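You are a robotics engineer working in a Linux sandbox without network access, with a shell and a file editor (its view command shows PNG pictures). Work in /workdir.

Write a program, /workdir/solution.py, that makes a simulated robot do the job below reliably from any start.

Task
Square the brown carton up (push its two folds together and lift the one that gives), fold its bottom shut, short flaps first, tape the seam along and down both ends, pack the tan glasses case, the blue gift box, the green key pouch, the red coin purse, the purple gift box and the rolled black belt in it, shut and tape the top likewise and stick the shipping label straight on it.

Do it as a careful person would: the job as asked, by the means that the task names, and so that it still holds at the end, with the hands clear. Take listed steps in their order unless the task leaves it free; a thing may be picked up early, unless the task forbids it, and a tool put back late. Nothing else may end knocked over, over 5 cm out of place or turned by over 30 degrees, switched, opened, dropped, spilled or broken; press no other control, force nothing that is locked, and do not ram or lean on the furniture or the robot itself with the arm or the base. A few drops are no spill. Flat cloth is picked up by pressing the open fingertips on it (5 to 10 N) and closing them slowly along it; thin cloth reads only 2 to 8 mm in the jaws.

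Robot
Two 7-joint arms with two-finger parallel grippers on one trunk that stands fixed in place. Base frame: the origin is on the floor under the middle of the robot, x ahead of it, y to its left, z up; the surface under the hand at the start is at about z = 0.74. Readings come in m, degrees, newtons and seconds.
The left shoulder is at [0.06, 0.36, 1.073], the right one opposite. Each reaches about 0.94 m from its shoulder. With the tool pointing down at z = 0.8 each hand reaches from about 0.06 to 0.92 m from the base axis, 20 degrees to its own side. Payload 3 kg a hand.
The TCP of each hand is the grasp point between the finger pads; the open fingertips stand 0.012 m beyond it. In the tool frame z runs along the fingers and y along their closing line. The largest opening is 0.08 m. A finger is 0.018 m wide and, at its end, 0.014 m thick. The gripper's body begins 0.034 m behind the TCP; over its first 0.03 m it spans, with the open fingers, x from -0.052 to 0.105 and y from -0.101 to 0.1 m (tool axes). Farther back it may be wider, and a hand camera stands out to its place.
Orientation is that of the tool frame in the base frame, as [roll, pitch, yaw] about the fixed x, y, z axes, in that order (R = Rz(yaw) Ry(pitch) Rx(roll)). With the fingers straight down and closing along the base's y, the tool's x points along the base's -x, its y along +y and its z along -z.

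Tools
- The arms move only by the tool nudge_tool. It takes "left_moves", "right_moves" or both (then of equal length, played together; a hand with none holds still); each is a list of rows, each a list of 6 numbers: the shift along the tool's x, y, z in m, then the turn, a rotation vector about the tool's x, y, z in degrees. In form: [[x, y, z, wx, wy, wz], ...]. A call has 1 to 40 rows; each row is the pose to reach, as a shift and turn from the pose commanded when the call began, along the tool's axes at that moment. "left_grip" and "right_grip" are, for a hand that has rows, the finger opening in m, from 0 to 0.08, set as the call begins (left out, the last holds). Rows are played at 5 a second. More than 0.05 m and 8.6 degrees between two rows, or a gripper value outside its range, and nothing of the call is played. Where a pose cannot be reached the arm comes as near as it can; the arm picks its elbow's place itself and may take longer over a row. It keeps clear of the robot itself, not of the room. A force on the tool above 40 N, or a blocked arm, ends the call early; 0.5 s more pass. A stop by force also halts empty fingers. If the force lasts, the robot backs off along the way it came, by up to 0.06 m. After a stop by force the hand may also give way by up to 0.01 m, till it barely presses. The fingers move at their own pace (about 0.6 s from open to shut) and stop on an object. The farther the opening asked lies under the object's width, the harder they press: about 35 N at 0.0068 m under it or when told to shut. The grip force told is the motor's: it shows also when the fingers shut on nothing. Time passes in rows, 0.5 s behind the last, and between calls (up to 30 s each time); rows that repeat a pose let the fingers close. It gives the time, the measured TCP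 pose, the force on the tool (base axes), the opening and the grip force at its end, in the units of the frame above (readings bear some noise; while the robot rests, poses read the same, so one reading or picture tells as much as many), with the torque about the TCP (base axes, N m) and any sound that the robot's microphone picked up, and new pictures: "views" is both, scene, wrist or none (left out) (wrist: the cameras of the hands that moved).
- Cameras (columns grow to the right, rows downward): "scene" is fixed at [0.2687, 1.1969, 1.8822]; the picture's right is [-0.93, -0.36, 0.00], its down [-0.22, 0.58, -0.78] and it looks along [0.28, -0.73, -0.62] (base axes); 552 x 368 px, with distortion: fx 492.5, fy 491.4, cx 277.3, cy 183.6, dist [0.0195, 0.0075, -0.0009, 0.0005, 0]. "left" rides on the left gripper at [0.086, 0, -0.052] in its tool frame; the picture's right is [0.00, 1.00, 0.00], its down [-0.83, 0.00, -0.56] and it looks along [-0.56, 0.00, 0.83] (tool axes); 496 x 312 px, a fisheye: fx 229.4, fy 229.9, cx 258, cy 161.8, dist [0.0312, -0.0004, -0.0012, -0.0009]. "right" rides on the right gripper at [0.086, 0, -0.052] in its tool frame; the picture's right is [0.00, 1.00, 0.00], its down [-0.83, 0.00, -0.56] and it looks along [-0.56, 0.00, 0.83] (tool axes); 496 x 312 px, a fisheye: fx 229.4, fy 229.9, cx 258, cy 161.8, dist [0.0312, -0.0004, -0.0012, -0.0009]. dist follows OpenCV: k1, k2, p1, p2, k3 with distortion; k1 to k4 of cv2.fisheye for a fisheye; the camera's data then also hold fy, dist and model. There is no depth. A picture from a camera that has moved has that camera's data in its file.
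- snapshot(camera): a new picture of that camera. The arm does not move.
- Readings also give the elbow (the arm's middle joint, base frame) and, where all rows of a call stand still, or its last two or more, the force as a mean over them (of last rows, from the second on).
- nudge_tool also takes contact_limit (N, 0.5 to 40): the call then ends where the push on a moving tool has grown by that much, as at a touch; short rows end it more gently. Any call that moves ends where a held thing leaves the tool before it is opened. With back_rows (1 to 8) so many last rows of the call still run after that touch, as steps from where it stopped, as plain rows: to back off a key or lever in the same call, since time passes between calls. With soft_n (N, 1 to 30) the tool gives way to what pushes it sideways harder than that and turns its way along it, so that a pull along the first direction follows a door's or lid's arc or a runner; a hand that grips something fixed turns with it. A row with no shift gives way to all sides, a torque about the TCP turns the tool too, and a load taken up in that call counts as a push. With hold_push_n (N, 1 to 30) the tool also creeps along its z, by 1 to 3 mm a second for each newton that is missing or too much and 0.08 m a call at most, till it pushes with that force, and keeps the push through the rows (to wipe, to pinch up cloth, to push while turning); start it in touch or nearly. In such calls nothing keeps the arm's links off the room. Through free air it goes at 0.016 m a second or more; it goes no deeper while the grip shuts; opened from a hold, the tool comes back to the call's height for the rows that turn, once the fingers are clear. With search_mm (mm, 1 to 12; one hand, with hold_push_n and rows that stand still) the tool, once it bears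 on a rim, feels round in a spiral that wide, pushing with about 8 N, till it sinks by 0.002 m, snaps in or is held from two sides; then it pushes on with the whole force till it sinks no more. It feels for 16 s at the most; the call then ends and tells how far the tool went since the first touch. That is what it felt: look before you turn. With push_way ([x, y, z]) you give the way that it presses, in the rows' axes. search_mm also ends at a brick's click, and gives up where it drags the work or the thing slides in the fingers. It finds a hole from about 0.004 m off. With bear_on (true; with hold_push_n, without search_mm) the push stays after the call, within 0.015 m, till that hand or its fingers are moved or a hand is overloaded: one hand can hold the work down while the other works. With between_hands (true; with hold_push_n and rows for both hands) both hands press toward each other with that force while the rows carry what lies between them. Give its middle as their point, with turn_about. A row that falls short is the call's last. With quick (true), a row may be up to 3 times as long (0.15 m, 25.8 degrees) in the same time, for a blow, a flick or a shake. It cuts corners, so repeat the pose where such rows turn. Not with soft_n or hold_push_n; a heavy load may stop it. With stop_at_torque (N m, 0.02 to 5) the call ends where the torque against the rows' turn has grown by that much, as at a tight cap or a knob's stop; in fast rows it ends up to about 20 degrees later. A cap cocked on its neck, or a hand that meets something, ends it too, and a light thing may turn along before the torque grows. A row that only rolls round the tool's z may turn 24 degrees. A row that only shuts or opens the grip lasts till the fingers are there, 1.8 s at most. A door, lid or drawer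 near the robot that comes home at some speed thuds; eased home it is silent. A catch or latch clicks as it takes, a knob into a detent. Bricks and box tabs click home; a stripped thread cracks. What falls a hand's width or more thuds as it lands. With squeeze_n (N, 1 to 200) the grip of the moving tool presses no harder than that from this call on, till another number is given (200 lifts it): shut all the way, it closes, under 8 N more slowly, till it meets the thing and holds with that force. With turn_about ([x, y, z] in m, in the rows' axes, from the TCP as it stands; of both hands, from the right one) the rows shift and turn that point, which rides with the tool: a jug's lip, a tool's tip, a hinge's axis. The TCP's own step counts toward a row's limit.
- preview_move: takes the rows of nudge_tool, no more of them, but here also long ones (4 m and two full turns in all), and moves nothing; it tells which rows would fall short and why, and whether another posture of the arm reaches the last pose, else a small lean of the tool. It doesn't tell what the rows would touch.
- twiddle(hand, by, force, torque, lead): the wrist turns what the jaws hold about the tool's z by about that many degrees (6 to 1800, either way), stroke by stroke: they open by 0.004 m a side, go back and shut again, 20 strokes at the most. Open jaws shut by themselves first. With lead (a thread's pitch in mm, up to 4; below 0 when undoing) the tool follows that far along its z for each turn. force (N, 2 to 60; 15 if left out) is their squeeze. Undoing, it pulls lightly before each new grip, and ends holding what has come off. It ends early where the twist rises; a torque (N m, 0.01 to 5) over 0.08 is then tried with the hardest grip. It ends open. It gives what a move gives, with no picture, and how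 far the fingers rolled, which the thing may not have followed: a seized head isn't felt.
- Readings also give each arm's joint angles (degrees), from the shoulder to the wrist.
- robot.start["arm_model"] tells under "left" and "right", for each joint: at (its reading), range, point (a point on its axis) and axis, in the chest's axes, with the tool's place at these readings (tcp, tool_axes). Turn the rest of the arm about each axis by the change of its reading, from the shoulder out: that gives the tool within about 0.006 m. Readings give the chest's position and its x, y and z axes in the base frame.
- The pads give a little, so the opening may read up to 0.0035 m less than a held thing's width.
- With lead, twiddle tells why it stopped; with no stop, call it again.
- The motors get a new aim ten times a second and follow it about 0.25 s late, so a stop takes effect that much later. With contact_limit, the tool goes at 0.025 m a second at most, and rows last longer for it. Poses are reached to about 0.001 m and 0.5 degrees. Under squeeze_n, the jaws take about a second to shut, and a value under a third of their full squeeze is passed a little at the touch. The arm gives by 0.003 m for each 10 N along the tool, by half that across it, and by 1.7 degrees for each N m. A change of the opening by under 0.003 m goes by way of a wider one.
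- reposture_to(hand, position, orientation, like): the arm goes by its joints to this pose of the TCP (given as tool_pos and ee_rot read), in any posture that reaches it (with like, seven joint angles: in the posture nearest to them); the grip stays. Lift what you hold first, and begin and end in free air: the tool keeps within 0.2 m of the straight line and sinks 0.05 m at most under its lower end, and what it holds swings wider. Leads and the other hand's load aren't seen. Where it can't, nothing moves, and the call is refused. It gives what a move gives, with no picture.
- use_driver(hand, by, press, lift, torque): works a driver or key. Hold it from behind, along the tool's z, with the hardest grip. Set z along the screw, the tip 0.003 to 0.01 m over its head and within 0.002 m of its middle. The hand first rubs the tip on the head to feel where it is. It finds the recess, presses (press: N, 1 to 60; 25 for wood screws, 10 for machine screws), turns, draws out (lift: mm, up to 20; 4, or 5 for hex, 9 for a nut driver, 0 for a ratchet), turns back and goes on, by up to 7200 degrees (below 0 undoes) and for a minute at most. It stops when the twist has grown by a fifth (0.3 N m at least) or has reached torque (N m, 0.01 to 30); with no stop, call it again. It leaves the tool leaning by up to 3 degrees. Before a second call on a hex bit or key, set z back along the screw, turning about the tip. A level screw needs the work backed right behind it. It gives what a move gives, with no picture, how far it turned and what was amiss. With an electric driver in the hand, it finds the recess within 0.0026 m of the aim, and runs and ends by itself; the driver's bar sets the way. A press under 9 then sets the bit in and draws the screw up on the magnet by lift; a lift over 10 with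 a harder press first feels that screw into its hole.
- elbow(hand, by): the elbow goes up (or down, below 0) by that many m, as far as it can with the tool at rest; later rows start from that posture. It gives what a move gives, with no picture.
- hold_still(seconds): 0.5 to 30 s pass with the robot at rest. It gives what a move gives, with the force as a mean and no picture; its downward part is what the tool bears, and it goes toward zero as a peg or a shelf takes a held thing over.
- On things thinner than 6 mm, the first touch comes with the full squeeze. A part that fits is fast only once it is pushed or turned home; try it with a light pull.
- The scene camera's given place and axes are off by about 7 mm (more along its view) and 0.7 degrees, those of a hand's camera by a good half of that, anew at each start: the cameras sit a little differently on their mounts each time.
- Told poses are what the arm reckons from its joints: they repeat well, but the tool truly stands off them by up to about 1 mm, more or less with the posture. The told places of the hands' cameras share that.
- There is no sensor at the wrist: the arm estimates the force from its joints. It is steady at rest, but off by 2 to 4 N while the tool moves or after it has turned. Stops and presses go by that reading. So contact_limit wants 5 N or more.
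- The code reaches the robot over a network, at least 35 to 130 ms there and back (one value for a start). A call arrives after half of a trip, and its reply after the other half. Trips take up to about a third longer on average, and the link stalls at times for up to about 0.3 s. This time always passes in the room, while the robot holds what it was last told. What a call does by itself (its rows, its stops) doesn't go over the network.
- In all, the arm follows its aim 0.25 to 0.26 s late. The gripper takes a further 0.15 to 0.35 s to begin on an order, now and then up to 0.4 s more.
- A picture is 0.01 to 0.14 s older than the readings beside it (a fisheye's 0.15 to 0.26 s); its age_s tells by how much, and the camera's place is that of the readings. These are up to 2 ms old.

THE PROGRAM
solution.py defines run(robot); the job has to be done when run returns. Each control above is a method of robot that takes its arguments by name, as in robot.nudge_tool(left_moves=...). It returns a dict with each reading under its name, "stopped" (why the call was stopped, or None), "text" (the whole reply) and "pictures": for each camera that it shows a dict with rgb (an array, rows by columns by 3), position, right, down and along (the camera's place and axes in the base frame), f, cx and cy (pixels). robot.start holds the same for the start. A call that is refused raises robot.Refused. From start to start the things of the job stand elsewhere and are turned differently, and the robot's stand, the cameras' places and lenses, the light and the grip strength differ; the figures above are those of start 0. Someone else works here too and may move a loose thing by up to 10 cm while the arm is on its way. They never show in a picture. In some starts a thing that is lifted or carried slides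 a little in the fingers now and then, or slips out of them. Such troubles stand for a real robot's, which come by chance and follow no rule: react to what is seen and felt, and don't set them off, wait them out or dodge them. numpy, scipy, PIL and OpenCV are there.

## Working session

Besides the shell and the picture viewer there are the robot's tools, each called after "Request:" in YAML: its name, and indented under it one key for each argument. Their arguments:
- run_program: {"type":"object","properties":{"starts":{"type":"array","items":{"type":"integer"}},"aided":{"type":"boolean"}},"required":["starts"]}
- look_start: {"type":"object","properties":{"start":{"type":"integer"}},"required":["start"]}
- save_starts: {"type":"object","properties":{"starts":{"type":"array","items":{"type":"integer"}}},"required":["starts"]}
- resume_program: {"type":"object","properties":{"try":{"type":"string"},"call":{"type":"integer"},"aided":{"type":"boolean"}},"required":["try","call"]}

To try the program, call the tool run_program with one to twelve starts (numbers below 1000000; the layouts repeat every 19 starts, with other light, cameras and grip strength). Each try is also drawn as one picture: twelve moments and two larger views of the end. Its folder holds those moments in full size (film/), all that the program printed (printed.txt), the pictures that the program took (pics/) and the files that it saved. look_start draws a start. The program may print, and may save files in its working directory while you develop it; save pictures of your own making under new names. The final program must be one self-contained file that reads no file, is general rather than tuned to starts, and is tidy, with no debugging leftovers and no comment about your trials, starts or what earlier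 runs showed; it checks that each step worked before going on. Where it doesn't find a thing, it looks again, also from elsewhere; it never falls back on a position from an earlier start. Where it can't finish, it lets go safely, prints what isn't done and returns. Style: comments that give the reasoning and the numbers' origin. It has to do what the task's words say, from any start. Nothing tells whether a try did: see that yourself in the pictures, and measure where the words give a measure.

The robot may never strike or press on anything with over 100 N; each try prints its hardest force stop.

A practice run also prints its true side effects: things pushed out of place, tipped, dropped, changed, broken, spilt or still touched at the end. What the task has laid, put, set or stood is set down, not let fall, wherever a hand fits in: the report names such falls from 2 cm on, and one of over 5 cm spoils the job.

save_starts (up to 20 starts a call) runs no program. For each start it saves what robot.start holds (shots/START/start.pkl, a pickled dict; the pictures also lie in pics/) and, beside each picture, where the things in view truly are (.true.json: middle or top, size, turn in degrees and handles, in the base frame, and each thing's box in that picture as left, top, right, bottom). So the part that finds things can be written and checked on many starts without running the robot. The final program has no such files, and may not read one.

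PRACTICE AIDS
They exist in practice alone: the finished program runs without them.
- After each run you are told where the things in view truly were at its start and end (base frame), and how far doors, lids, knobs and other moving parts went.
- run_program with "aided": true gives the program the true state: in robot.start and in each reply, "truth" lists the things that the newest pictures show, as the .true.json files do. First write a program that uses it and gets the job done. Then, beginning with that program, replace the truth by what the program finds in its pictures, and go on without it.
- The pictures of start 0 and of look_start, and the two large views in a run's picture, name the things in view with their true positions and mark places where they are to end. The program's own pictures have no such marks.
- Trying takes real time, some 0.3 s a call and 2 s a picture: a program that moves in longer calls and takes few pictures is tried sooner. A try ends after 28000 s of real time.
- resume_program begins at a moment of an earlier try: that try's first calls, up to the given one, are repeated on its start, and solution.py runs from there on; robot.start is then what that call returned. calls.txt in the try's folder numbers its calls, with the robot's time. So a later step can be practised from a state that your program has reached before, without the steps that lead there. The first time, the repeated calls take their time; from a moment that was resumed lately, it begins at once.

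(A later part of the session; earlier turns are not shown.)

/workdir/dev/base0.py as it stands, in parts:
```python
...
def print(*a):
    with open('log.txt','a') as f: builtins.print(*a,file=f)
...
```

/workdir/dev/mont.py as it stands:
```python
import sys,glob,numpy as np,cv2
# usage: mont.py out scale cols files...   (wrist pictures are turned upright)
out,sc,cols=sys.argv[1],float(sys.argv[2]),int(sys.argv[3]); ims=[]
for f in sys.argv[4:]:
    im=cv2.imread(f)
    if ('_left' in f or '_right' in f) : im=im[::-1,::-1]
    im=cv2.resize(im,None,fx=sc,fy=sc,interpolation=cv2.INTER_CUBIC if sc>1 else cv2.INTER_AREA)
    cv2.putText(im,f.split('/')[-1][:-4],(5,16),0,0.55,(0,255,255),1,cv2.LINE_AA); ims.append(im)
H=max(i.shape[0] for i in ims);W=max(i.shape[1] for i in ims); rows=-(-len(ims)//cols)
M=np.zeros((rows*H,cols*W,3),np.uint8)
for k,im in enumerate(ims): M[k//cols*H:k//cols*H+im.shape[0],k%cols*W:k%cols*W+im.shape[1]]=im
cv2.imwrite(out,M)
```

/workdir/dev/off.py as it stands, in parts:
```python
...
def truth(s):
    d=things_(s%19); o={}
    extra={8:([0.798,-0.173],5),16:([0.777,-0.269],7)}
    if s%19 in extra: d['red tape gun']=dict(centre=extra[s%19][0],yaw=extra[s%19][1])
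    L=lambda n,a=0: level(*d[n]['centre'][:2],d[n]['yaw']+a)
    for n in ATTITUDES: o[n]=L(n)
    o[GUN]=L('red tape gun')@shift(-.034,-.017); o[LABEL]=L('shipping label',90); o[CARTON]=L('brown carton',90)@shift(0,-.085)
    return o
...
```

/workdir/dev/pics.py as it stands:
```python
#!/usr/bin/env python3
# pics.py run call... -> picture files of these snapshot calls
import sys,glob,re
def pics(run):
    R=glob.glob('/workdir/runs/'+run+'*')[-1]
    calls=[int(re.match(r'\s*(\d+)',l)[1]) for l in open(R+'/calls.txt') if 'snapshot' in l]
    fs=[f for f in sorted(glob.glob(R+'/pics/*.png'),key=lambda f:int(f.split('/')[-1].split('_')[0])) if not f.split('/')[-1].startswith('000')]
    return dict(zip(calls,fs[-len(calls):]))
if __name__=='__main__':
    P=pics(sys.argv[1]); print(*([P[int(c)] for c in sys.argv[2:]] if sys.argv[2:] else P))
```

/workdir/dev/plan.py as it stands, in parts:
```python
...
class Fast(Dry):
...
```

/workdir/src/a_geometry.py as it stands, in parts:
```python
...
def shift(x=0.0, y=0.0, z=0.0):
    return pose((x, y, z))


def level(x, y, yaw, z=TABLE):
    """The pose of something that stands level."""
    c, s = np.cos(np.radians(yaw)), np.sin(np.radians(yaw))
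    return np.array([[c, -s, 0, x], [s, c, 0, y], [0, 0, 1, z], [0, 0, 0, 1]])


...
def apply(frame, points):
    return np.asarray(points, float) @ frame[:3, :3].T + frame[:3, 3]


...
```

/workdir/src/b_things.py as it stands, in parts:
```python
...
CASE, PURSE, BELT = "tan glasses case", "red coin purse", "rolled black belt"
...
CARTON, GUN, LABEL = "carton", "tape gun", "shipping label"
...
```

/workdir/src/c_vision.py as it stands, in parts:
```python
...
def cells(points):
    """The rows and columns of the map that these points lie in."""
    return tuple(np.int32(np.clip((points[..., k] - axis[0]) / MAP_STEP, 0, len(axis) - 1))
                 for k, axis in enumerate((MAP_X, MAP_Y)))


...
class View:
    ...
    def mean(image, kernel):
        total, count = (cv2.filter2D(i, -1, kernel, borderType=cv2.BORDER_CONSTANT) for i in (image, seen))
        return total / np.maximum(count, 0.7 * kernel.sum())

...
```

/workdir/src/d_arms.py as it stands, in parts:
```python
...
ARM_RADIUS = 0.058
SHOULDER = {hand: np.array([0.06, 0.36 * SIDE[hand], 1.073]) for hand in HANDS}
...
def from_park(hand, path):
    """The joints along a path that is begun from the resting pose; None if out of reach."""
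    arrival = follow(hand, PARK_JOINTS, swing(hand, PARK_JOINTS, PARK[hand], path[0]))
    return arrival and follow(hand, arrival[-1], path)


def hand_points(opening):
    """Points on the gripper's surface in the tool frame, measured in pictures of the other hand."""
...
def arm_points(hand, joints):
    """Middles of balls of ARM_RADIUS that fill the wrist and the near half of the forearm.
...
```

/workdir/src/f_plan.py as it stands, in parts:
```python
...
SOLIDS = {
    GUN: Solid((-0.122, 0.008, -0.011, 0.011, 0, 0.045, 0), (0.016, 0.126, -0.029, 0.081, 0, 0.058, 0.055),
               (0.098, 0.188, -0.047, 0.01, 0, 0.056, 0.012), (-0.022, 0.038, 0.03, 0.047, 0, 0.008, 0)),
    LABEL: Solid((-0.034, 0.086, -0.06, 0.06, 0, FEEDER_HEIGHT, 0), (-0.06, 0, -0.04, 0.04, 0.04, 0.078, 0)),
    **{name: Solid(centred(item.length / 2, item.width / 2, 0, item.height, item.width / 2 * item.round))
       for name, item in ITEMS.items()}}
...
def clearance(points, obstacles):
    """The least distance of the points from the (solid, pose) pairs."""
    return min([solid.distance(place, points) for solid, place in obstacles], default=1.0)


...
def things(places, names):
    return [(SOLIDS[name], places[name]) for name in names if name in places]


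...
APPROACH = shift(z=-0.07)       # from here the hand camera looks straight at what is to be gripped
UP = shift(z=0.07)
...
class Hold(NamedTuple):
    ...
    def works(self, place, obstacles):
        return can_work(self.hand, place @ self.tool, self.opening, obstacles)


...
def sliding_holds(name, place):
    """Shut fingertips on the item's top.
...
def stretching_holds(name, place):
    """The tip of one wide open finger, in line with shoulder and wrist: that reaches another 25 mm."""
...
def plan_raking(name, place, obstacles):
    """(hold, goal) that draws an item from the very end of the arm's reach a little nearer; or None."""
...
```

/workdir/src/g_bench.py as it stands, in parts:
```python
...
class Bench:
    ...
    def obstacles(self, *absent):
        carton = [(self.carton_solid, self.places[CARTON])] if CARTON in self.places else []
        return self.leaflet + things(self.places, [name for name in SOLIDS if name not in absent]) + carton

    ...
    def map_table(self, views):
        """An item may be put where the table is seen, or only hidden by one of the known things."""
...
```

```bash
cd /workdir && cat dev/review.py; awk '$1>370' runs/082_start354/calls.txt | sed 's/ s nudge_tool/n/; s/ s snapshot/S/' | grep S | tr '\n' ';'
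```

```text
#!/usr/bin/env python3
# review.py prefix out.png [starts...]: per run one row: bottom far, bottom near, packed, top far, top near, label
import sys,glob,json,numpy as np,cv2
rows=[]
for R in sorted(glob.glob('/workdir/runs/'+sys.argv[1]+'*')):
    if sys.argv[3:] and R.split('start')[-1] not in sys.argv[3:]: continue
    fs=sorted(glob.glob(R+'/pics/*.png'),key=lambda f:int(f.split('/')[-1].split('_')[0]))
    J=[json.load(open(f[:-4]+'.json')) for f in fs]
    idx=[i for i in range(len(fs)-1) if 'scene' not in fs[i] and J[i]['along'][0]<-0.1 and J[i]['position'][0]>0.72 and J[i+1]['position'][0]<0.42 and abs(J[i+1]['position'][2]-J[i]['position'][2]-0.03)<0.025]
    pick=[]
    for i in idx[:1]: pick+=[fs[i],fs[i+1]]
    for i in idx[1:][-1:]: pick+=[fs[i],fs[i+1]]
    pick+=[None]*(4-len(pick))+[fs[-1]]
    ims=[]
    for f in pick:
        im=np.zeros((312,496,3),np.uint8) if f is None else cv2.imread(f)[::-1,::-1]
        im=cv2.resize(np.ascontiguousarray(im[:,50:440]),None,fx=0.8,fy=0.8,interpolation=cv2.INTER_AREA)
        if f: cv2.putText(im,R.split('start')[-1]+' '+f.split('/')[-1][:-4],(5,14),0,0.45,(0,255,255),1,cv2.LINE_AA)
        ims.append(im)
    rows.append(np.hstack(ims)); print(R,idx)
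cv2.imwrite(sys.argv[2],np.vstack(rows))
396 1068.3S;403 1085.5S;404 1085.8S;408 1095.4S;410 1100.2S;413 1108.0S;414 1108.2S;416 1111.5S;417 1111.8S;422 1126.9S;428 1134.2S;432 1147.2S;461 1202.2S;468 1219.3S;469 1219.6S;473 1229.3S;475 1234.1S;478 1242.0S;479 1242.2S;482 1250.1S;490 1265.3S;492 1270.1S;493 1270.3S;520 1342.7S;521 1343.0S;522 1343.3S;523 1343.6S;
```

```bash
cd /workdir && python3 dev/mont.py /tmp/m.png 1.2 2 $(python3 dev/pics.py 082_start354 408 410 473 475)
```

```text
(no output)
```

View /tmp/m.png

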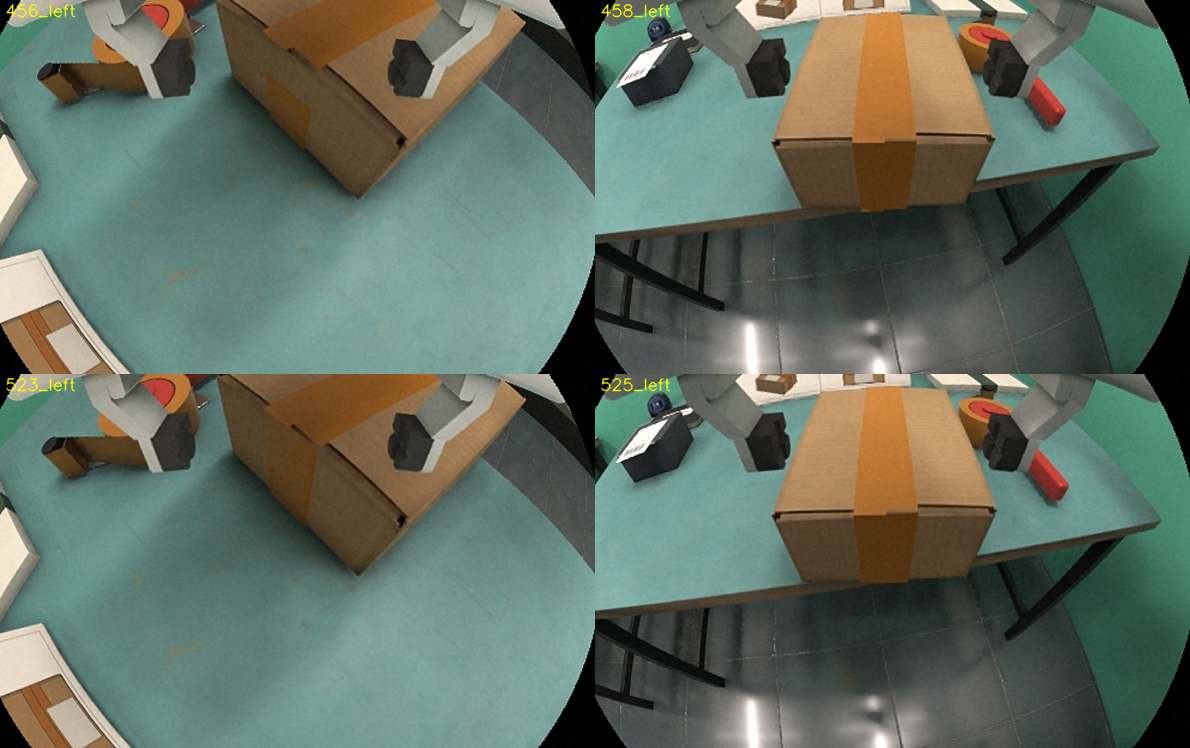

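```bash
cd /workdir && diff solution.py keep/final_082.py && echo same; cat src/c_vision.py; cat dev/x_drop.py; cat dev/far.py
```

```text
same
# ---------------------------------------------------------------------------- vision

# Colours as (log red/green, log blue/green, log brightness), each less the table's own value,
# which takes out a camera's cast and exposure. They are medians over pictures of the things.
PALETTE = [
    ("table", 0.00, 0.00, 0.0), ("table", 0.03, 0.00, -0.6), ("wall", -0.35, -0.17, -0.1),
    ("card", 0.54, -0.31, 0.1), ("card", 0.57, -0.33, -0.7), ("beige", 0.44, -0.17, -0.3),
    ("tan", 0.70, -0.48, 0.0), ("tape", 0.71, -0.65, -0.2),
    ("red", 1.15, -0.09, -0.3), ("red", 0.90, -0.07, -0.5),
    ("blue", 0.03, 0.42, -0.5), ("blue", 0.15, 0.27, -0.2),
    ("green", -0.02, -0.24, -0.4), ("green", 0.00, -0.18, -0.9),
    ("purple", 0.60, 0.45, -0.4), ("purple", 0.55, 0.25, 0.0), ("purple", 0.38, 0.32, -1.0),
    ("dark", 0.38, -0.03, -0.6), ("dark", 0.30, 0.06, -1.1),
    ("grey", 0.33, 0.01, 0.1), ("white", 0.33, 0.02, 0.6),
]
COLOUR_NAMES = np.array([entry[0] for entry in PALETTE])
COLOUR_VALUES = np.array([entry[1:] for entry in PALETTE], np.float32)
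COLOUR_WEIGHTS = np.float32([1, 1, 0.25])   # shadows change brightness four times as much as hue
MAP_STEP = 0.004
MAP_X = np.arange(0.36, 1.10, MAP_STEP)     # the part of the room that the arms can reach
MAP_Y = np.arange(-0.90, 0.90, MAP_STEP)
MOUNT_SPREAD = np.array([0.004] * 3 + [np.radians(0.4)] * 3)    # as stated for a hand camera


def cells(points):
    """The rows and columns of the map that these points lie in."""
    return tuple(np.int32(np.clip((points[..., k] - axis[0]) / MAP_STEP, 0, len(axis) - 1))
                 for k, axis in enumerate((MAP_X, MAP_Y)))


def patches(mask):
    """The connected parts of a map, numbered from 1; what is under 28 mm across is left out."""
    return cv2.connectedComponents(cv2.morphologyEx(np.uint8(mask), cv2.MORPH_OPEN, np.ones((7, 7))))[1]


def sample(image, pixels):
    pixels = pixels.astype(np.float32)
    return cv2.remap(image, pixels[..., 0], pixels[..., 1], cv2.INTER_LINEAR)


def cast(points, eye, z):
    """Where the rays from the eye through these points meet the level z."""
    return eye[:2] + (points[:, :2] - eye[:2]) * ((eye[2] - z) / (eye[2] - points[:, 2:]))


class View:
    """A picture of a hand camera, its pixels sorted by colour."""

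    def __init__(self, picture, hand, tool, opening, mounts, load=None):
        self.picture, self.hand, self.mounts = picture, hand, mounts
        self.told = pose(picture["position"],
                         np.column_stack([picture[axis] for axis in ("right", "down", "along")]))
        self.rgb = cv2.GaussianBlur(np.float32(picture["rgb"]), (0, 0), 0.8)
        self.open = self.beside_fingers(tool, opening, load)
        log = np.log(self.rgb + 8)
        tones = np.dstack([log[..., 0] - log[..., 1], log[..., 2] - log[..., 1], log.mean(2)])
        self.tones = tones - self.table_tone(tones)
        misfit = [(((self.tones - value) * COLOUR_WEIGHTS) ** 2).sum(2) for value in COLOUR_VALUES]
        self.colour, self.regions = np.argmin(misfit, 0), {}

    def beside_fingers(self, tool, opening, load):
        """1 where the picture shows the room: inside the lens's circle, and off the fingers and an item in them."""
        clear = np.uint8(self.rgb.max(2) > 7)
        parts = [prism(rectangle(-0.011, 0.011, side * (opening / 2 + inner), side * (opening / 2 + outer)), z0, z1)
                 for side in (1, -1)
                 for z0, z1, inner, outer in ((-0.012, 0.014, -0.003, 0.017), (-0.045, -0.012, 0.002, 0.029))]
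        if load and load.hand == self.hand and load.name in ITEMS:
            parts.append(load.corners)
        for part in parts:
            cv2.fillConvexPoly(clear, cv2.convexHull(np.int32(self.project(apply(tool, part.reshape(-1, 3))))), 0)
        return np.float32(clear)

    def table_tone(self, tones):
        """The table is the blue-green surface in front of the robot; the walls are a purer green."""
        grid = np.stack(np.meshgrid(np.arange(0.55, 1.0, 0.01), np.arange(-0.7, 0.7, 0.01), [TABLE]), -1)
        pixels = self.project(grid[:, :, 0])
        seen = sample(tones, pixels)[sample(self.open, pixels) > 0.99]
        teal = seen[(seen[:, 0] < -0.17) & (seen[:, 0] > -0.5) & (abs(seen[:, 1] + 0.04) < 0.13)]
        return np.median(teal, 0) if len(teal) > 20 else np.float32([-0.33, -0.05, 4.77])

    def camera(self):
        return nudged(self.told, self.mounts[self.hand])

    def project(self, points):
        """Pixels of base-frame points, by OpenCV's fisheye model."""
        local = apply(inverse(self.camera()), points)
        radius = np.hypot(local[..., 0], local[..., 1]) + 1e-12
        angle = np.minimum(np.arctan2(radius, local[..., 2]), 1.5)
        bent = angle * np.polyval(list(self.picture["dist"])[::-1] + [1], angle ** 2) / radius
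        p = self.picture
        return local[..., :2] * bent[..., None] * [p["f"], p["fy"]] + [p["cx"], p["cy"]]

    def trust(self, points):
        """How much this view counts for these points: the steeper it looks at them, the less is hidden."""
        ray = points - self.camera()[:3, 3]
        return (ray[..., 2] / np.linalg.norm(ray, axis=-1)) ** 6

    def mask(self, colours):
        return np.float32(np.isin(COLOUR_NAMES, colours)[self.colour])

    def region(self, colours):
        """Where a thing of these colours is, with its print and studs, and what is seen through it."""
        key = tuple(colours)
        if key not in self.regions:
            closed = cv2.morphologyEx(self.mask(colours), cv2.MORPH_CLOSE, np.ones((3, 3)))
            self.regions[key] = np.float32(binary_fill_holes(closed))
        return self.regions[key]

    def share(self, colours, points):
        """The share of the visible ones among these points that show one of the colours."""
        pixels = self.project(points)[None]
        visible = sample(self.open, pixels)
        return float((sample(self.mask(colours), pixels) * visible).sum() / max(visible.sum(), 1))

    def tones_along(self, frame, start, end):
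        """The tones at 400 points on a line that is given in a frame."""
        return sample(self.tones, self.project(apply(frame, np.linspace(start, end, 400)))[None])[0]

    def outline(self, shape, place):
        """The shape's sample points that lie on its outline, their pixels and outward normals."""
        eye = self.camera()[:3, 3]
        world = apply(place, shape.points)
        flat = cast(world, eye, TABLE)
        along = cast(apply(place, shape.points + 0.001 * shape.tangents), eye, TABLE) - flat
        across = along[:, ::-1] * [1, -1] / (np.linalg.norm(along, axis=1, keepdims=True) + 1e-12)
        hulls = [ConvexHull(cast(apply(place, part.reshape(-1, 3)), eye, TABLE), qhull_options="QJ").equations
                 for part in shape.parts]

        def outside(distance):
            probe = flat + distance * across
            return np.all([(probe @ h[:, :2].T + h[:, 2]).max(1) > 0 for h in hulls], 0)

        way = 1.0 * (outside(0.0004) & outside(0.01)) - (outside(-0.0004) & outside(-0.01))
        keep = way != 0
        pixels, ahead, beyond = (
            self.project(np.column_stack([spot, np.full(len(spot), TABLE)])[keep])
            for spot in (flat, flat + along, flat + 0.001 * way[:, None] * across))
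        normals = (ahead - pixels)[:, ::-1] * [1, -1]
        normals *= (np.sign((normals * (beyond - pixels)).sum(1))
                    / (np.linalg.norm(normals, axis=1) + 1e-12))[:, None]
        return shape.points[keep], pixels, normals

    def edges(self, shape, place, reach):
        """Look up to reach pixels across the outline for the step out of the shape's colours.

        Gives the points that found one, its pixels, the normals, and how many points were in view.
        """
        points, pixels, normals = self.outline(shape, place)
        reach = round(reach * max(1, 0.25 / apart(self.told, place)[0]))       # at least 1 mm for each pixel asked
        offsets = np.arange(-reach - 3, reach + 3.1, 0.5)
        lines = pixels[:, None] + offsets[:, None] * normals[:, None]
        rgb, own, clear = (sample(image, lines) for image in (self.rgb, self.region(shape.colours), self.open))

        def moved(values, by):
            return values[:, 6 + by:len(offsets) - 6 + by]

        # The colours 2 to 3 pixels to either side say which step is meant; its steepest place
        # says where it is, whatever the blur.
        gate = (np.maximum(moved(own, -4), moved(own, -6)) * (1 - np.maximum(moved(own, 4), moved(own, 6)))
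                * moved(clear, -6) * moved(clear, 6))
        before, slope, after = (np.linalg.norm(moved(rgb, k + 1) - moved(rgb, k - 1), axis=2) for k in (-1, 0, 1))
        centre = offsets[6:-6]
        score = (gate > 0.5) * (slope >= before) * (slope >= after) * slope / (1 + (centre / reach) ** 2)
        rows, best = np.arange(len(points)), score.argmax(1)
        a, b, c = before[rows, best], slope[rows, best], after[rows, best]
        steepest = centre[best] + 0.25 * (a - c) / np.minimum(a - 2 * b + c, -1e-6)
        found = score[rows, best] > 2
        in_view = int((clear[:, len(offsets) // 2] > 0.99).sum())
        return points[found], (pixels + steepest[:, None] * normals)[found], normals[found], in_view


def colour_map(views, colours, heights=(0,)):
    """A map of the table: how much each cell shows these colours at all these heights, and whether it is seen.

    With the heights of a thing's foot and top, just its ground plan is left of its outline.
    """
    grid = np.stack(np.meshgrid(np.add(heights, TABLE), MAP_X, MAP_Y, indexing="ij"), -1)[..., [1, 2, 0]]
    total, weights = 0, 0
    for view in views:
        mask = view.mask(colours) if "table" in colours else view.region(colours)
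        layers = [view.project(layer) for layer in grid]
        own, seen = (np.min([sample(image, pixels) for pixels in layers], 0) for image in (mask, view.open))
        weight = seen * view.trust(grid[0])
        total, weights = total + weight * own, weights + weight
    return np.float32(total / (weights + 1e-9)), np.float32(weights > 1e-4)


def search(views, shape, yaws, allowed, on_table, raised):
    """Slide the shape's ground plan over the colour map. Gives (score, pose) for each yaw, the best first.

    The inside should have the shape's colours, and a 12 mm band around it should not; with
    on_table the band should show the table. The score is 1 at most.
    """
    own, seen = colour_map(views, shape.colours, np.add(shape.heights, raised))
    foreign = own + 0.4 * (seen - colour_map(views, ["table"], shape.heights[-1:])[0]) if on_table else own

    def mean(image, kernel):
        total, count = (cv2.filter2D(i, -1, kernel, borderType=cv2.BORDER_CONSTANT) for i in (image, seen))
        return total / np.maximum(count, 0.7 * kernel.sum())

    found = []
    for yaw in yaws:
        corners = [apply(level(0, 0, yaw), part.reshape(-1, 3))[:, 1::-1] / MAP_STEP
                   for part in shape.parts if part[..., 2].min() < 0.08]       # flaps are no part of the ground plan
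        half = int(max(abs(c).max() for c in corners)) + 6
        inside = np.zeros((2 * half + 1,) * 2, np.float32)
        for c in corners:
            cv2.fillConvexPoly(inside, cv2.convexHull(np.int32(np.round(c + half))), 1)
        band = cv2.dilate(inside, np.ones((9, 9))) - cv2.dilate(inside, np.ones((3, 3)))
        score = np.where(allowed, mean(own, inside) - mean(foreign, band), -9)
        i, j = np.unravel_index(score.argmax(), score.shape)
        found.append((float(score[i, j]), level(MAP_X[i], MAP_Y[j], yaw, TABLE + raised)))
    return sorted(found, key=lambda option: -option[0])


def fit(views, things, reaches=(8, 4, 2), calibrate=False, tilting=False):
    """Move each (shape, pose) until its outline lies on the edges in the views: on its level, unless tilting.

    With calibrate, the errors of the cameras' mounts are fitted too; views with differently turned
    hands tell them apart from the things' places. Gives the poses, and for each the share of its
    visible outline that found an edge.
    """
    shapes, places = zip(*things)
    mounts = views[0].mounts
    freedoms = np.diag([0.001] * 3 + [np.radians(1)] * 3)[range(6) if tilting else [0, 1, 5]]
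    count = len(freedoms) * len(places)
    for reach in reaches:
        matches = [(view, k, *view.edges(shape, places[k], reach))
                   for view in views for k, shape in enumerate(shapes)]

        def moved(values):
            if calibrate:
                mounts.update(zip(HANDS, values[count:].reshape(2, 6) * MOUNT_SPREAD))
            return list(map(nudged, places, values[:count].reshape(len(places), -1) @ freedoms))

        def misses(values):
            now = moved(values)
            pixels = [((view.project(apply(now[k], points)) - found) * normals).sum(1)
                      for view, k, points, found, normals, _ in matches]
            return np.concatenate(pixels + [0.05 * values[:count], 2 * values[count:]])

        start = np.concatenate([np.zeros(count)] + [mounts[hand] / MOUNT_SPREAD for hand in HANDS if calibrate])
        places = moved(least_squares(misses, start, loss="soft_l1", f_scale=reach / 5, max_nfev=25).x)
    counts = np.zeros((len(places), 2))
    for view, k, points, _, _, in_view in matches:
        counts[k] += view.trust(places[k][:3, 3]) * np.array([len(points), in_view])
    return places, counts[:, 0] / np.maximum(counts[:, 1], 0.5)


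def drop(job,name,x,y,yaw,z=.95):
    h=lambda: packing_hold(name,job.places[name],job.obstacles(name))
    for _ in range(3):
        if not job.free_item(name,job.obstacles()[-1:],h): raise Trouble('no hold')
        hold=h()
        if job.approach(name,hold): break
    job.pick(name,hold)
    job.travel({hold.hand: level(x,y,yaw,z-.02)@grasping(ITEMS[name],0)},job.load.corners)
    job.arms.grip(hold.hand,.08); job._load,job.load=job.load,None; job.arms.wait(1)
    job.arms.move({hold.hand:shift(z=.08)@job.arms.aim[hold.hand]},rest=2); job.arms.settle(hold.hand); job.look(hold.hand)
    return job.arms.robot.truth.get(name)
def record(job,names):
    job._sv=1; job.arms.robot.truth={}
    for views in job.overview(): pass
    job._sv=0
    pickle.dump(dict(names=names,views=[v.src for v in views],mounts=job.mounts,places=job.places,truth=job.arms.robot.truth,bare=job.bare),open('fall_%d.pkl'%job.arms.robot.n,'wb'))
    for n in names: log({k:v for k,v in job.arms.robot.truth.get(n,{}).items() if k!='box'})
def awkward(job,name,spot,rng,z=.94,n=4):
    for _ in range(n):
        try: t=drop(job,name,*spot(),rng.uniform(-35,35),z)
        except Trouble as e: log('T',name,e); job.load=None; return
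        if not t: log('unseen',name); return
        job.places[name]=level(*t['centre'][:2],t['yaw']); log('fell',name,t['centre'])
        if abs(t['centre'][2]-TABLE-ITEMS[name].height/2)>.003: return t
# whole planner with one item moved far out at its first close look (cases from /tmp/cases.pkl)
exec(open('/workdir/dev/plan.py').read().split("def sim")[0])
import pickle,os
if not os.path.exists('/tmp/cases2.pkl'):
    C=[]; J={}
    for c in pickle.load(open('/tmp/cases.pkl','rb')):
        k,n,T,r=c
        if k not in J: j=J[k]=Fast(truth(k)); j.k=k; j.places.update(j.P); j.map_table(None)
        if r>.9 and J[k].bare[cells(apply(T,SOLIDS[n].rim))].all(): C.append(c)
    np.random.default_rng(1).shuffle(C); pickle.dump(C,open('/tmp/cases2.pkl','wb'))
cases=pickle.load(open('/tmp/cases2.pkl','rb'))
class Far(Fast):
    def locate(s,n,v):
        if n!=s.victim: return 0
        s.victim=None; s.places[n]=s.to; return .05
    def shift_item(s,n,h,g):
        if not s.victim: s.tr.append(n[:3]+('C' if h.width else 'X' if h.opening>.05 else 'S'))
        return super().shift_item(n,h,g)
def sim(i):
    global print
    print=lambda *a: None
    k,n,T,r=cases[i]; j=Far(truth(k)); j.k=k; j.victim=n; j.to=T; j.tr=[]; o='ok'; t0=time.process_time()
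    for j.i,(t,f) in enumerate(j.steps()[:18]):
        try: f()
        except Trouble as e:
            o='FAIL %d'%j.i; pickle.dump(dict(places=j.places,bare=j.bare,leaflet=[(c.__dict__,p) for c,p in j.leaflet],i=j.i,station=j.station),open('/workdir/v/far_%d.pkl'%i,'wb')); break
    return r,i,k,n.split()[0],np.round(T[:2,3],3).tolist(),o,*j.tr,round(time.process_time()-t0)
if __name__=='__main__':
    from multiprocessing import Pool
    print(len(cases))
    for r in Pool(2).imap(sim,sorted(eval(sys.argv[1]),key=lambda i:cases[i][3])): print('%.3f'%r[0],*r[1:],flush=True)
```

```bash
cd /workdir && cat > solution.py <<'E'
def run(robot):
    s=robot.start
    print(s['left_tool_pos'],s['left_ee_rot'],s['left_grip_width'],s['stopped'],s.get('heard'))
    for i in range(3):
        r=robot.snapshot(camera='scene' if i!=1 else 'left')
        print(r['clock'],[(t['centre'],t['yaw'],t['tilt']) for t in r['truth'] if 'purse' in t['name']])
E
cat dev/plan.py | head -40; sed -n 1,45p dev/dry.py
```

```text
# planner only: plan.py "range(..)": k<1000: real layout k%19 jittered (k>=500: plus a moved item); k>=1000 random mixtures with a moved item
exec(open('/workdir/dev/dry.py').read().split("if __name__")[0])
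class Fast(Dry):
    def travel(s,*a,**k): pass
    def park(s,*a): pass
    def note(s,*a): pass
FA.play=lambda s,rows,opt: s.aim.update(rows[-1])
def sim(k):
    global print
    print=lambda *a: None; t0=time.process_time(); r=np.random.default_rng(k)
    P=layout(k%19 if k<1000 else k); P={n:shift(*r.normal(size=2)*.002)@p@level(0,0,r.normal()*(2 if n in ITEMS else .7),0) for n,p in P.items()}
    j=Fast(P); o=''; j.k=k%19 if k<1000 else k; j.rng=r; j.victim=j.rng.choice(list(ATTITUDES)) if k>=500 else None
    for j.i,(t,f) in enumerate(j.steps()[:18]):
        try: f()
        except Trouble as e:
            import pickle; o='TROUBLE %d %s'%(j.i,e); pickle.dump(dict(places=j.places,bare=j.bare,leaflet=[(c.__dict__,p) for c,p in j.leaflet],i=j.i,station=j.station),open('/workdir/v/fail_%d.pkl'%k,'wb')); break
    return k,time.process_time()-t0,j.shifts,o,j.notes
if __name__=='__main__':
    from multiprocessing import Pool
    R=[]
    for r in Pool(2).imap(sim,eval(sys.argv[1])):
        R.append(r)
        if r[3] or r[1]>60: print(r[0],r[0]%19,'t%.0f'%r[1],*r[2:],flush=True)
    print(len(R),'failed',sum(bool(r[3]) for r in R),'time %.1f shifts %.2f'%tuple(np.mean([r[1:3] for r in R],0)))
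# kinematic dry run of the whole job: dry.py "range(19)"; numbers >= 19 are random mixtures of layouts
exec(open('/workdir/dev/off.py').read())
from scipy.spatial.distance import cdist
cv2.setNumThreads(1)
def y0(P): return (P[CARTON][1,3]+P[GUN][1,3]+.317+P[LABEL][1,3]-.35)/3
def layout(s):
    P=truth(s)
    if s<19: return P
    r=np.random.default_rng(s); Y0=r.uniform(-.08,.19)
    while 1:
        Q={}
        for n in [CARTON,GUN,LABEL,*ATTITUDES]:
            for k in range(60):
                O=truth(r.integers(19)); T=shift(r.normal()*.008,Y0-y0(O)+r.normal()*.012)@O[n]@level(0,0,r.uniform(-90,90) if n in ITEMS else r.normal()*3,0)
                if min(np.hypot(*(T[:3,3]-SHOULDER[h])[:2]) for h in HANDS)<.886 and gap(SOLIDS.get(n,FLAT_SOLID),T,[(SOLIDS.get(m,FLAT_SOLID),p) for m,p in Q.items()])>(.02 if n in ITEMS else .002): Q[n]=T; break
        if len(Q)==9: return Q
def ik(hand,q,goal):
    for _ in range(25):
        tool,places,axes=forward(hand,q)
        miss=np.r_[goal[:3,3]-tool[:3,3],.3*turn_vector(goal[:3,:3]@tool[:3,:3].T)]
        if abs(miss).max()<3e-4: break
        J=np.vstack([np.cross(axes,tool[:3,3]-places).T,.3*axes.T])
        q=np.clip(q+np.degrees(J.T@np.linalg.solve(J@J.T+1e-4*np.eye(6),miss)),*JOINT_LIMITS.T)
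    return q,abs(miss).max()
class FA(Arms):
    def __init__(s,job):
        s.job=job; s.aim={'left':pose((.56,.173,1.038),DOWN),'right':pose((.613,-.325,1.01),DOWN)}; s.q={'left':np.array([15.7,-.3,4.9,124,0,56.3,20.6]),'right':np.array([5,5,-1.4,121.9,.2,53.2,3.6])}
        s.w=dict(left=.08,right=.08); s.trail=[]; s.sounds=''; s.robot=type('R',(),dict(Refused=KeyError))
    def tool(s,h): return s.aim[h].copy()
    def joints(s,h): return s.q[h]
    def force(s,h): return np.zeros(3)
    def opening(s,h): return s.w[h]
    sounds=property(lambda s:"rip snap",lambda s,v:0)
    def wait(s,x): pass
    def straighten(s,h):
        if abs(s.q[h]-PARK_JOINTS).max()>12: s.q[h]=ik(h,PARK_JOINTS,PARK[h])[0]
    def grip(s,h,o,squeeze=200):
        j=s.job
        if o==0: f=sys._getframe(1); o=f.f_locals['hold'].width if 'hold' in f.f_locals else .022 if 'gun' in f.f_code.co_name else .003
        s.w[h]=o; return o
    def play(s,rows,opt):
        j=s.job
        for h in rows[0]: s.w[h]=opt.get(h+'_grip',s.w[h])
        for row in rows:
            for h,T in row.items():
```

Request:
resume_program:
  try: "082_start351"
  call: 40
  aided: true

```text
start 351: the program crashed; ended at 108 s after 1 calls; force stops 0; side effects: none; picture: runs/083_start351/film.png
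truly, at the start (base frame, m): brown carton middle [0.668, 0.137, 0.742], turned -95.0 degrees; tan glasses case middle [0.744, 0.478, 0.756], turned 60.0 degrees; brown carton inside top [0.624, 0.141, 0.828], turned -95.0 degrees; blue gift box middle [0.792, -0.396, 0.751], turned 83.0 degrees; green key pouch middle [0.67, -0.42, 0.751], turned -43.0 degrees; red coin purse middle [0.912, 0.235, 0.752], turned 1.0 degrees; purple gift box middle [0.931, -0.327, 0.754], turned -76.0 degrees; rolled black belt middle [0.623, 0.406, 0.755], turned -162.0 degrees; shipping label middle [0.853, 0.395, 0.815], turned -93.0 degrees; brown carton left bottom flap middle [0.582, 0.18, 0.749], turned to 0.0 degrees (shut 90.0, open 0.0); brown carton front bottom flap middle [0.575, 0.145, 0.742], turned to 0.0 degrees (shut 90.0, open 0.0); brown carton left wall middle [0.671, 0.172, 0.749], turned to 2.0 degrees (shut 90.0, open 0.0); brown carton back bottom flap middle [0.56, -0.024, 0.752], turned to 0.0 degrees (shut 90.0, open 0.0); brown carton back wall middle [0.654, -0.032, 0.752], turned to 178.0 degrees (shut 90.0, open 0.0); brown carton left top flap middle [0.761, 0.164, 0.749], turned to 0.0 degrees (shut 90.0, open 0.0); red tape gun middle [0.722, -0.231, 0.769], turned -4.0 degrees
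truly, at the end (base frame, m): brown carton middle [0.62, 0.157, 0.742], turned -90.0 degrees; tan glasses case middle [0.744, 0.478, 0.756], turned 60.0 degrees; brown carton inside top [0.576, 0.156, 0.828], turned -90.0 degrees; blue gift box middle [0.792, -0.396, 0.751], turned 83.0 degrees; green key pouch middle [0.67, -0.42, 0.751], turned -43.0 degrees; red coin purse middle [1.007, 0.289, 0.752], turned 167.0 degrees; purple gift box middle [0.931, -0.327, 0.754], turned -76.0 degrees; rolled black belt middle [0.623, 0.406, 0.755], turned -162.0 degrees; shipping label middle [0.853, 0.395, 0.815], turned -93.0 degrees; label feeder middle [0.879, 0.393, 0.777], turned -93.0 degrees; brown carton left top flap middle [0.71, 0.192, 0.749], turned to 0.0 degrees (shut 90.0, open 0.0); brown carton front top flap middle [0.714, 0.157, 0.742], turned to 0.0 degrees (shut 90.0, open 0.0); brown carton left wall middle [0.62, 0.192, 0.749], turned to 2.0 degrees (shut 90.0, open 0.0); brown carton back top flap middle [0.715, -0.013, 0.752], turned to 0.0 degrees (shut 90.0, open 0.0); order book middle [1.078, 0.45, 0.749], turned -95.0 degrees; leaflet middle [1.147, 0.04, 0.873], turned -91.0 degrees
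truly, parts that move: brown carton left bottom flap turns from 90 (shut) to 0 (open) degrees: 0 at the start, 0 to 0.2 on the way, 0.2 at the end; brown carton front bottom flap turns from 90 (shut) to 0 (open) degrees: 0 at the start, 0 to 0.1 on the way, 0.1 at the end; brown carton left wall turns from 90 (shut) to 0 (open) degrees: 2 at the start, 2 to 2 on the way, 2 at the end; brown carton back bottom flap turns from 90 (shut) to 0 (open) degrees: 0 at the start, 0 to 0 on the way, 0 at the end; brown carton back wall turns from 90 (shut) to 0 (open) degrees: 178 at the start, 178 to 178 on the way, 178 at the end; brown carton left top flap turns from 90 (shut) to 0 (open) degrees: 0 at the start, 0 to 0 on the way, 0 at the end; brown carton back top flap turns from 90 (shut) to 0 (open) degrees: 0 at the start, 0 to 0 on the way, 0 at the end; brown carton front top flap turns from 90 (shut) to 0 (open) degrees: 0 at the start, 0 to 0 on the way, 0 at the end
[0.8645, 0.2433, 0.8618] [-179.4, 20.7, 137.3] 0.016 stopped in row 23 (left hand): the held thing left the tool; the commanded pose is now the measured one None
Traceback (most recent call last):
  File "solution.py", line 6, in run
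    print(r['clock'],[(t['centre'],t['yaw'],t['tilt']) for t in r['truth'] if 'purse' in t['name']])
          ~^^^^^^^^^
KeyError: 'clock'
```

```bash
cd /workdir && cp keep/final_082.py solution.py; cat dev/off.py | head -30; sed -n 45,110p dev/dry.py
```

```text
# offline helpers: loads src modules
import sys,glob,re,json,time; sys.path.insert(0,'/workdir/dev')
for f in sorted(glob.glob('/workdir/src/[a-y]_*.py')): exec(compile(open(f).read(),f,'exec'))
from lay import things as things_
def loadpic(f):
    p=json.load(open(f[:-4]+'.json')); p={k:(np.array(v) if isinstance(v,list) else v) for k,v in p.items()}
    p['rgb']=cv2.imread(f)[...,::-1].copy(); return p
_C=pose([0.086,0,-0.052],np.array([[0,1,0],[-.8268,0,-.5625],[-.5625,0,.8268]]).T)
def loadview(f,mounts,opening=0.08):
    p=loadpic(f); told=pose(p['position'],np.column_stack([p[a] for a in('right','down','along')]))
    return View(p,'left' if 'left' in f else 'right',told@inverse(_C),opening,mounts)
def truth(s):
    d=things_(s%19); o={}
    extra={8:([0.798,-0.173],5),16:([0.777,-0.269],7)}
    if s%19 in extra: d['red tape gun']=dict(centre=extra[s%19][0],yaw=extra[s%19][1])
    L=lambda n,a=0: level(*d[n]['centre'][:2],d[n]['yaw']+a)
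    for n in ATTITUDES: o[n]=L(n)
    o[GUN]=L('red tape gun')@shift(-.034,-.017); o[LABEL]=L('shipping label',90); o[CARTON]=L('brown carton',90)@shift(0,-.085)
    return o
def yaw_(T): return np.degrees(np.arctan2(T[1,0],T[0,0]))
def draw(view,items,sc=2):
    im=cv2.resize(np.uint8(view.picture['rgb'][...,::-1]*(0.5+0.5*view.open[...,None])),None,fx=sc,fy=sc,interpolation=cv2.INTER_CUBIC)
    for sh,pl in items:
        for q in view.outline(sh,pl)[1]: cv2.circle(im,tuple(np.int32((q+.5)*sc)),1,(0,0,255),-1)
        for q in view.edges(sh,pl,2)[1]: cv2.circle(im,tuple(np.int32((q+.5)*sc)),1,(0,255,255),-1)
    return im[::-1,::-1]
def tile(ims,cols):
    ims=list(ims)
    while len(ims)%cols: ims.append(ims[0]*0)
    return np.vstack([np.hstack(ims[i:i+cols]) for i in range(0,len(ims),cols)])
            for h,T in row.items():
                if np.dot(apart(T,s.aim[h]),(1,.002))<1e-4: continue
                s.q[h],m=ik(h,s.q[h],T); s.aim[h]=T
                if m>1e-3: j.note(h[0]+' SHORT',-m*1000,0)
                mg=np.minimum(s.q[h]-JOINT_LIMITS[:,0],JOINT_LIMITS[:,1]-s.q[h]); j.note('%s j%d'%(h[0],mg.argmin()+1),mg.min(),5)
                pts=apply(T,hand_points(s.w[h])); ap=arm_points(h,s.q[h])
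                if j.load and j.load.hand==h and T[2,3]>j.load.taken_at[2,3]+.005: pts=np.vstack([pts,apply(T,np.vstack(j.load.corners))])
                j.note(h[0]+' arm-table',(ap[:,2].min()-TABLE-ARM_RADIUS)*1000,5)
                j.note(h[0]+' leaflet',1000*min(clearance(pts,j.leaflet),clearance(ap,j.leaflet)-ARM_RADIUS),5)
                if CARTON in j.places and j.i not in(3,8) and not (12<=j.i<=17 and apart(T,j.places[CARTON])[0]<.13): j.note(h[0]+' arm-carton',1000*(j.carton_solid.distance(j.places[CARTON],ap)-ARM_RADIUS),3)
                for n,p in j.places.items():
                    if n==CARTON or n==j.focus or j.load and n==j.load.name or apart(p,T)[0]>.5: continue
                    j.note(h[0]+' '+n.split()[0],1000*min(SOLIDS[n].distance(p,pts),SOLIDS[n].distance(p,ap)-ARM_RADIUS+.004),3)
            A,B=(np.vstack([arm_points(h,s.q[h]),apply(s.aim[h],[(0,0,-.13)])]) for h in HANDS); j.note('arms',cdist(A,B).min()*1000-116,5 if j.i!=6 else -7)
        return False
class Dry(Job):
    def __init__(s,P):
        global Arms
        A=Arms; Arms=lambda r: FA(s); super().__init__(None); Arms=A
        s.P=P; s.notes={}; s.focus=None; s.sq=0; s.shifts=0
    def note(s,k,v,lim):
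        if v<lim:
            f=sys._getframe(1)
            while 'h_job' not in f.f_code.co_filename: f=f.f_back
            k+='@%s%d'%(f.f_code.co_name,f.f_lineno)
            s.notes[s.i,k]=min(v,s.notes.get((s.i,k),lim))
    def look(s,*h): return [type('V',(),dict(share=lambda *a:0,tones_along=lambda s,f,a,b,c=[0]:np.array([(c.append(0),len(c)%3==2)[1],0,0])))()]*len(h)
    def survey(s,names):
        for v in s.overview(): break
        s.places.update(s.P)
    def map_table(s,v):
        import pickle; B=pickle.load(open('/workdir/dev/bare.pkl','rb')); k=s.k if s.k in B else sorted(B)[s.k%len(B)]
        for d,p in B[k][1]:
            c=Solid.__new__(Solid); c.__dict__=d; p=shift(0,y0(s.P)-y0(truth(k)))@p
            while gap(c,p,s.obstacles()[len(s.leaflet):])<.01 and s.k!=k: p=shift(.005)@p
            s.leaflet.append((c,p))
        if s.k==k: s.bare=B[k][0]; return
        y=y0(s.P); s.bare=((MAP_X>.55)&(MAP_X<1.0))[:,None]&((MAP_Y>min(y-.58,min(s.P[n][1,3] for n in s.P)-.06))&(MAP_Y<y+.66))
    def locate(s,n,v):
        if n!=getattr(s,'victim',0): return 0
        s.victim=None
        for _ in range(99):
            a,d=s.rng.uniform(0,360),s.rng.uniform(.03,.1); T=shift(d*cos(a),d*sin(a))@s.places[n]@level(0,0,s.rng.normal()*10,0)
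            r=min(np.hypot(*(T[:3,3]-SHOULDER[h])[:2]) for h in HANDS)
            if gap(SOLIDS[n],T,s.obstacles(n))>.01 and s.bare[cells(apply(T,SOLIDS[n].rim))].all() and r<.91:
                s.places[n]=T; s.notes[s.i,'moved %s'%n.split()[0]]=r*1000; return d
        return 0
    def approach(s,n,h): s.focus=n; return super().approach(n,h)
    def visit(s,n,*a,**k): super().visit(n,*a,**k); s.focus=n
    def shift_item(s,*a): s.shifts+=1; return super().shift_item(*a)
    def press(s,h,poses,way,f,*a,**k): i=len(poses)//2-1; s.arms.move({h:poses[i]}); return i
    def squeeze(s): s.sq+=8; return s.sq
    def handle_distance(s,v): return 0
    def gun_has_slid(s,v): return False
    def find_leaflet(s,v): pass
    def check_label(s): pass
    def check_tape(s,*a): pass
    def spot_inside(s,*a): return 0
def sim(k):
    global print
    print=lambda *a: None; t0=time.process_time()
    j=Dry(layout(k)); o=''; j.k=k; j.rng=np.random.default_rng(k); j.victim=j.rng.choice(list(ATTITUDES)) if k>=100 else None
    for j.i,(t,f) in enumerate(j.steps()):
        try: f()
        except Trouble as e: o='TROUBLE %d %s'%(j.i,e); break
    return '%d st%.2f t%.0f sh%d '%(k,j.station[1,3],time.process_time()-t0,j.shifts)+', '.join('%d:%s %.0f'%(*a,v) for a,v in j.notes.items())+' '+o
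```

```bash
cd /workdir && cat > dev/t17.py <<'E'
# what keeps the fingertips from a far purse behind the feeder?
exec(open('/workdir/dev/plan.py').read().split("def sim")[0])
j=Fast(truth(9)); j.k=9; j.places.update(j.P); j.map_table(None)
j.places[CARTON]=level(.62,.07,0); P=j.places[PURSE]=level(1.007,.289,167); ob=j.obstacles(PURSE)
print('bare',j.bare[cells(apply(P,SOLIDS[PURSE].rim))].mean())
t0=time.time(); print(plan_raking(PURSE,P,ob) is not None,time.time()-t0)
def spots_on(name,place): yield 'left',SP
for x in (.012,.02,.026,.031):
  for y in (-.018,-.009,0,.009,.018):
    SP=apply(P,(x,y,.024))
    a=[h for h in stretching_holds(PURSE,P) if h.works(P,ob)]
    b=[h for h in stretching_holds(PURSE,P) if h.works(P,[])]
    c=sum(h.works(P,ob) for h in sliding_holds(PURSE,P))
    print(x,y,np.round(SP[:2],3),'r %.3f'%np.hypot(*(SP-SHOULDER['left'])[:2]),len(a),len(b),c)
E
OMP_NUM_THREADS=1 python3 dev/t17.py
```

```text
bare 1.0
False 2.2326836585998535
0.012 -0.018 [0.999 0.309] r 0.941 0 0 0
0.012 -0.009 [0.997 0.3  ] r 0.939 0 0 0
0.012 0 [0.995 0.292] r 0.938 0 0 0
0.012 0.009 [0.993 0.283] r 0.936 0 0 0
0.012 0.018 [0.991 0.274] r 0.935 0 0 0
0.02 -0.018 [0.992 0.311] r 0.933 0 0 0
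0.02 -0.009 [0.99  0.302] r 0.931 0 0 0
0.02 0 [0.988 0.293] r 0.930 0 0 0
0.02 0.009 [0.985 0.285] r 0.929 0 0 0
0.02 0.018 [0.983 0.276] r 0.927 0 0 0
0.026 -0.018 [0.986 0.312] r 0.927 0 0 0
0.026 -0.009 [0.984 0.304] r 0.925 0 0 0
0.026 0 [0.982 0.295] r 0.924 0 0 0
0.026 0.009 [0.98  0.286] r 0.923 0 10 0
0.026 0.018 [0.978 0.277] r 0.921 0 10 0
0.031 -0.018 [0.981 0.314] r 0.922 0 10 0
0.031 -0.009 [0.979 0.305] r 0.920 0 10 0
0.031 0 [0.977 0.296] r 0.919 0 14 0
0.031 0.009 [0.975 0.287] r 0.918 0 14 0
0.031 0.018 [0.973 0.278] r 0.916 0 14 0
```

```bash
cd /workdir && cat > dev/t17.py <<'E'
exec(open('/workdir/dev/plan.py').read().split("def sim")[0])
j=Fast(truth(9)); j.k=9; j.places.update(j.P); j.map_table(None)
j.places[CARTON]=level(.62,.07,0); P=j.places[PURSE]=level(1.007,.289,167); ob=j.obstacles(PURSE)
def spots_on(name,place): yield 'left',SP
for x,y in ((.031,0),(.028,.016)):
    SP=apply(P,(x,y,.024))
    for k,h in enumerate(stretching_holds(PURSE,P)):
        if not h.works(P,[]): continue
        T=P@h.tool; F=things(j.places,[LABEL])
        q=from_park('left',[T@APPROACH,T])[-1]
        print(k,np.round(T[:3,3],3),np.round(T[:3,2],2),*['%.0f'%(1000*clearance(apply(t,hand_points(.08)),o)) for o in (F,j.leaflet) for t in (T@APPROACH,T@shift(z=-.03),T,UP@T)],'arm %.0f'%(1000*(clearance(arm_points('left',q),F)-ARM_RADIUS)))
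E
OMP_NUM_THREADS=1 python3 dev/t17.py
```

```text
3 [0.946 0.332 0.776] [ 0.79  0.47 -0.4 ] -17 -34 -34 14 121 94 75 88 arm 29
4 [0.946 0.332 0.778] [ 0.8   0.48 -0.36] -15 -36 -36 9 122 94 76 88 arm 27
5 [0.944 0.338 0.782] [ 0.82  0.49 -0.31] -18 -30 -34 3 127 99 81 94 arm 26
6 [0.945 0.337 0.785] [ 0.83  0.49 -0.27] -14 -27 -31 6 128 99 82 94 arm 25
7 [0.946 0.336 0.788] [ 0.85  0.48 -0.22] -10 -22 -26 9 129 99 81 94 arm 24
8 [0.947 0.335 0.791] [ 0.86  0.48 -0.18] -9 -16 -21 10 130 99 81 94 arm 24
9 [0.948 0.333 0.794] [ 0.87  0.47 -0.13] -6 -11 -18 9 131 99 80 94 arm 23
14 [0.941 0.264 0.776] [ 0.71 -0.58 -0.4 ] -30 -27 -21 8 143 107 79 93 arm -17
15 [0.942 0.264 0.778] [ 0.73 -0.59 -0.36] -27 -24 -23 11 145 108 80 93 arm -24
16 [0.939 0.259 0.782] [ 0.74 -0.6  -0.31] -28 -22 -29 9 148 110 81 94 arm -29
17 [0.94  0.26  0.785] [ 0.76 -0.6  -0.27] -35 -31 -34 8 149 111 82 94 arm -34
18 [0.941 0.261 0.788] [ 0.77 -0.6  -0.22] -36 -37 -35 10 151 112 83 94 arm -38
19 [0.942 0.262 0.791] [ 0.79 -0.59 -0.18] -33 -35 -30 13 152 113 84 94 arm -41
20 [0.943 0.263 0.794] [ 0.8  -0.58 -0.13] -33 -34 -26 6 154 114 84 94 arm -42
5 [0.944 0.322 0.782] [ 0.82  0.47 -0.31] -8 -28 -33 14 128 96 76 88 arm 30
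6 [0.945 0.321 0.785] [ 0.84  0.47 -0.27] -8 -24 -28 12 129 96 75 88 arm 29
7 [0.946 0.32  0.788] [ 0.85  0.47 -0.22] -7 -18 -22 11 130 97 75 88 arm 28
8 [0.947 0.319 0.791] [ 0.87  0.46 -0.18] -5 -15 -18 13 131 97 75 88 arm 27
9 [0.948 0.317 0.794] [ 0.88  0.45 -0.13] -1 -11 -15 16 133 98 74 88 arm 26
16 [0.937 0.244 0.782] [ 0.73 -0.61 -0.31] -28 -22 -29 18 139 102 75 88 arm -29
17 [0.938 0.244 0.785] [ 0.74 -0.61 -0.27] -35 -31 -31 21 141 103 75 88 arm -34
18 [0.939 0.245 0.788] [ 0.76 -0.61 -0.22] -32 -37 -31 22 143 104 76 88 arm -39
19 [0.941 0.246 0.791] [ 0.78 -0.61 -0.18] -31 -35 -24 14 144 105 76 88 arm -43
20 [0.942 0.247 0.794] [ 0.79 -0.6  -0.13] -24 -28 -22 6 145 106 77 88 arm -44
```

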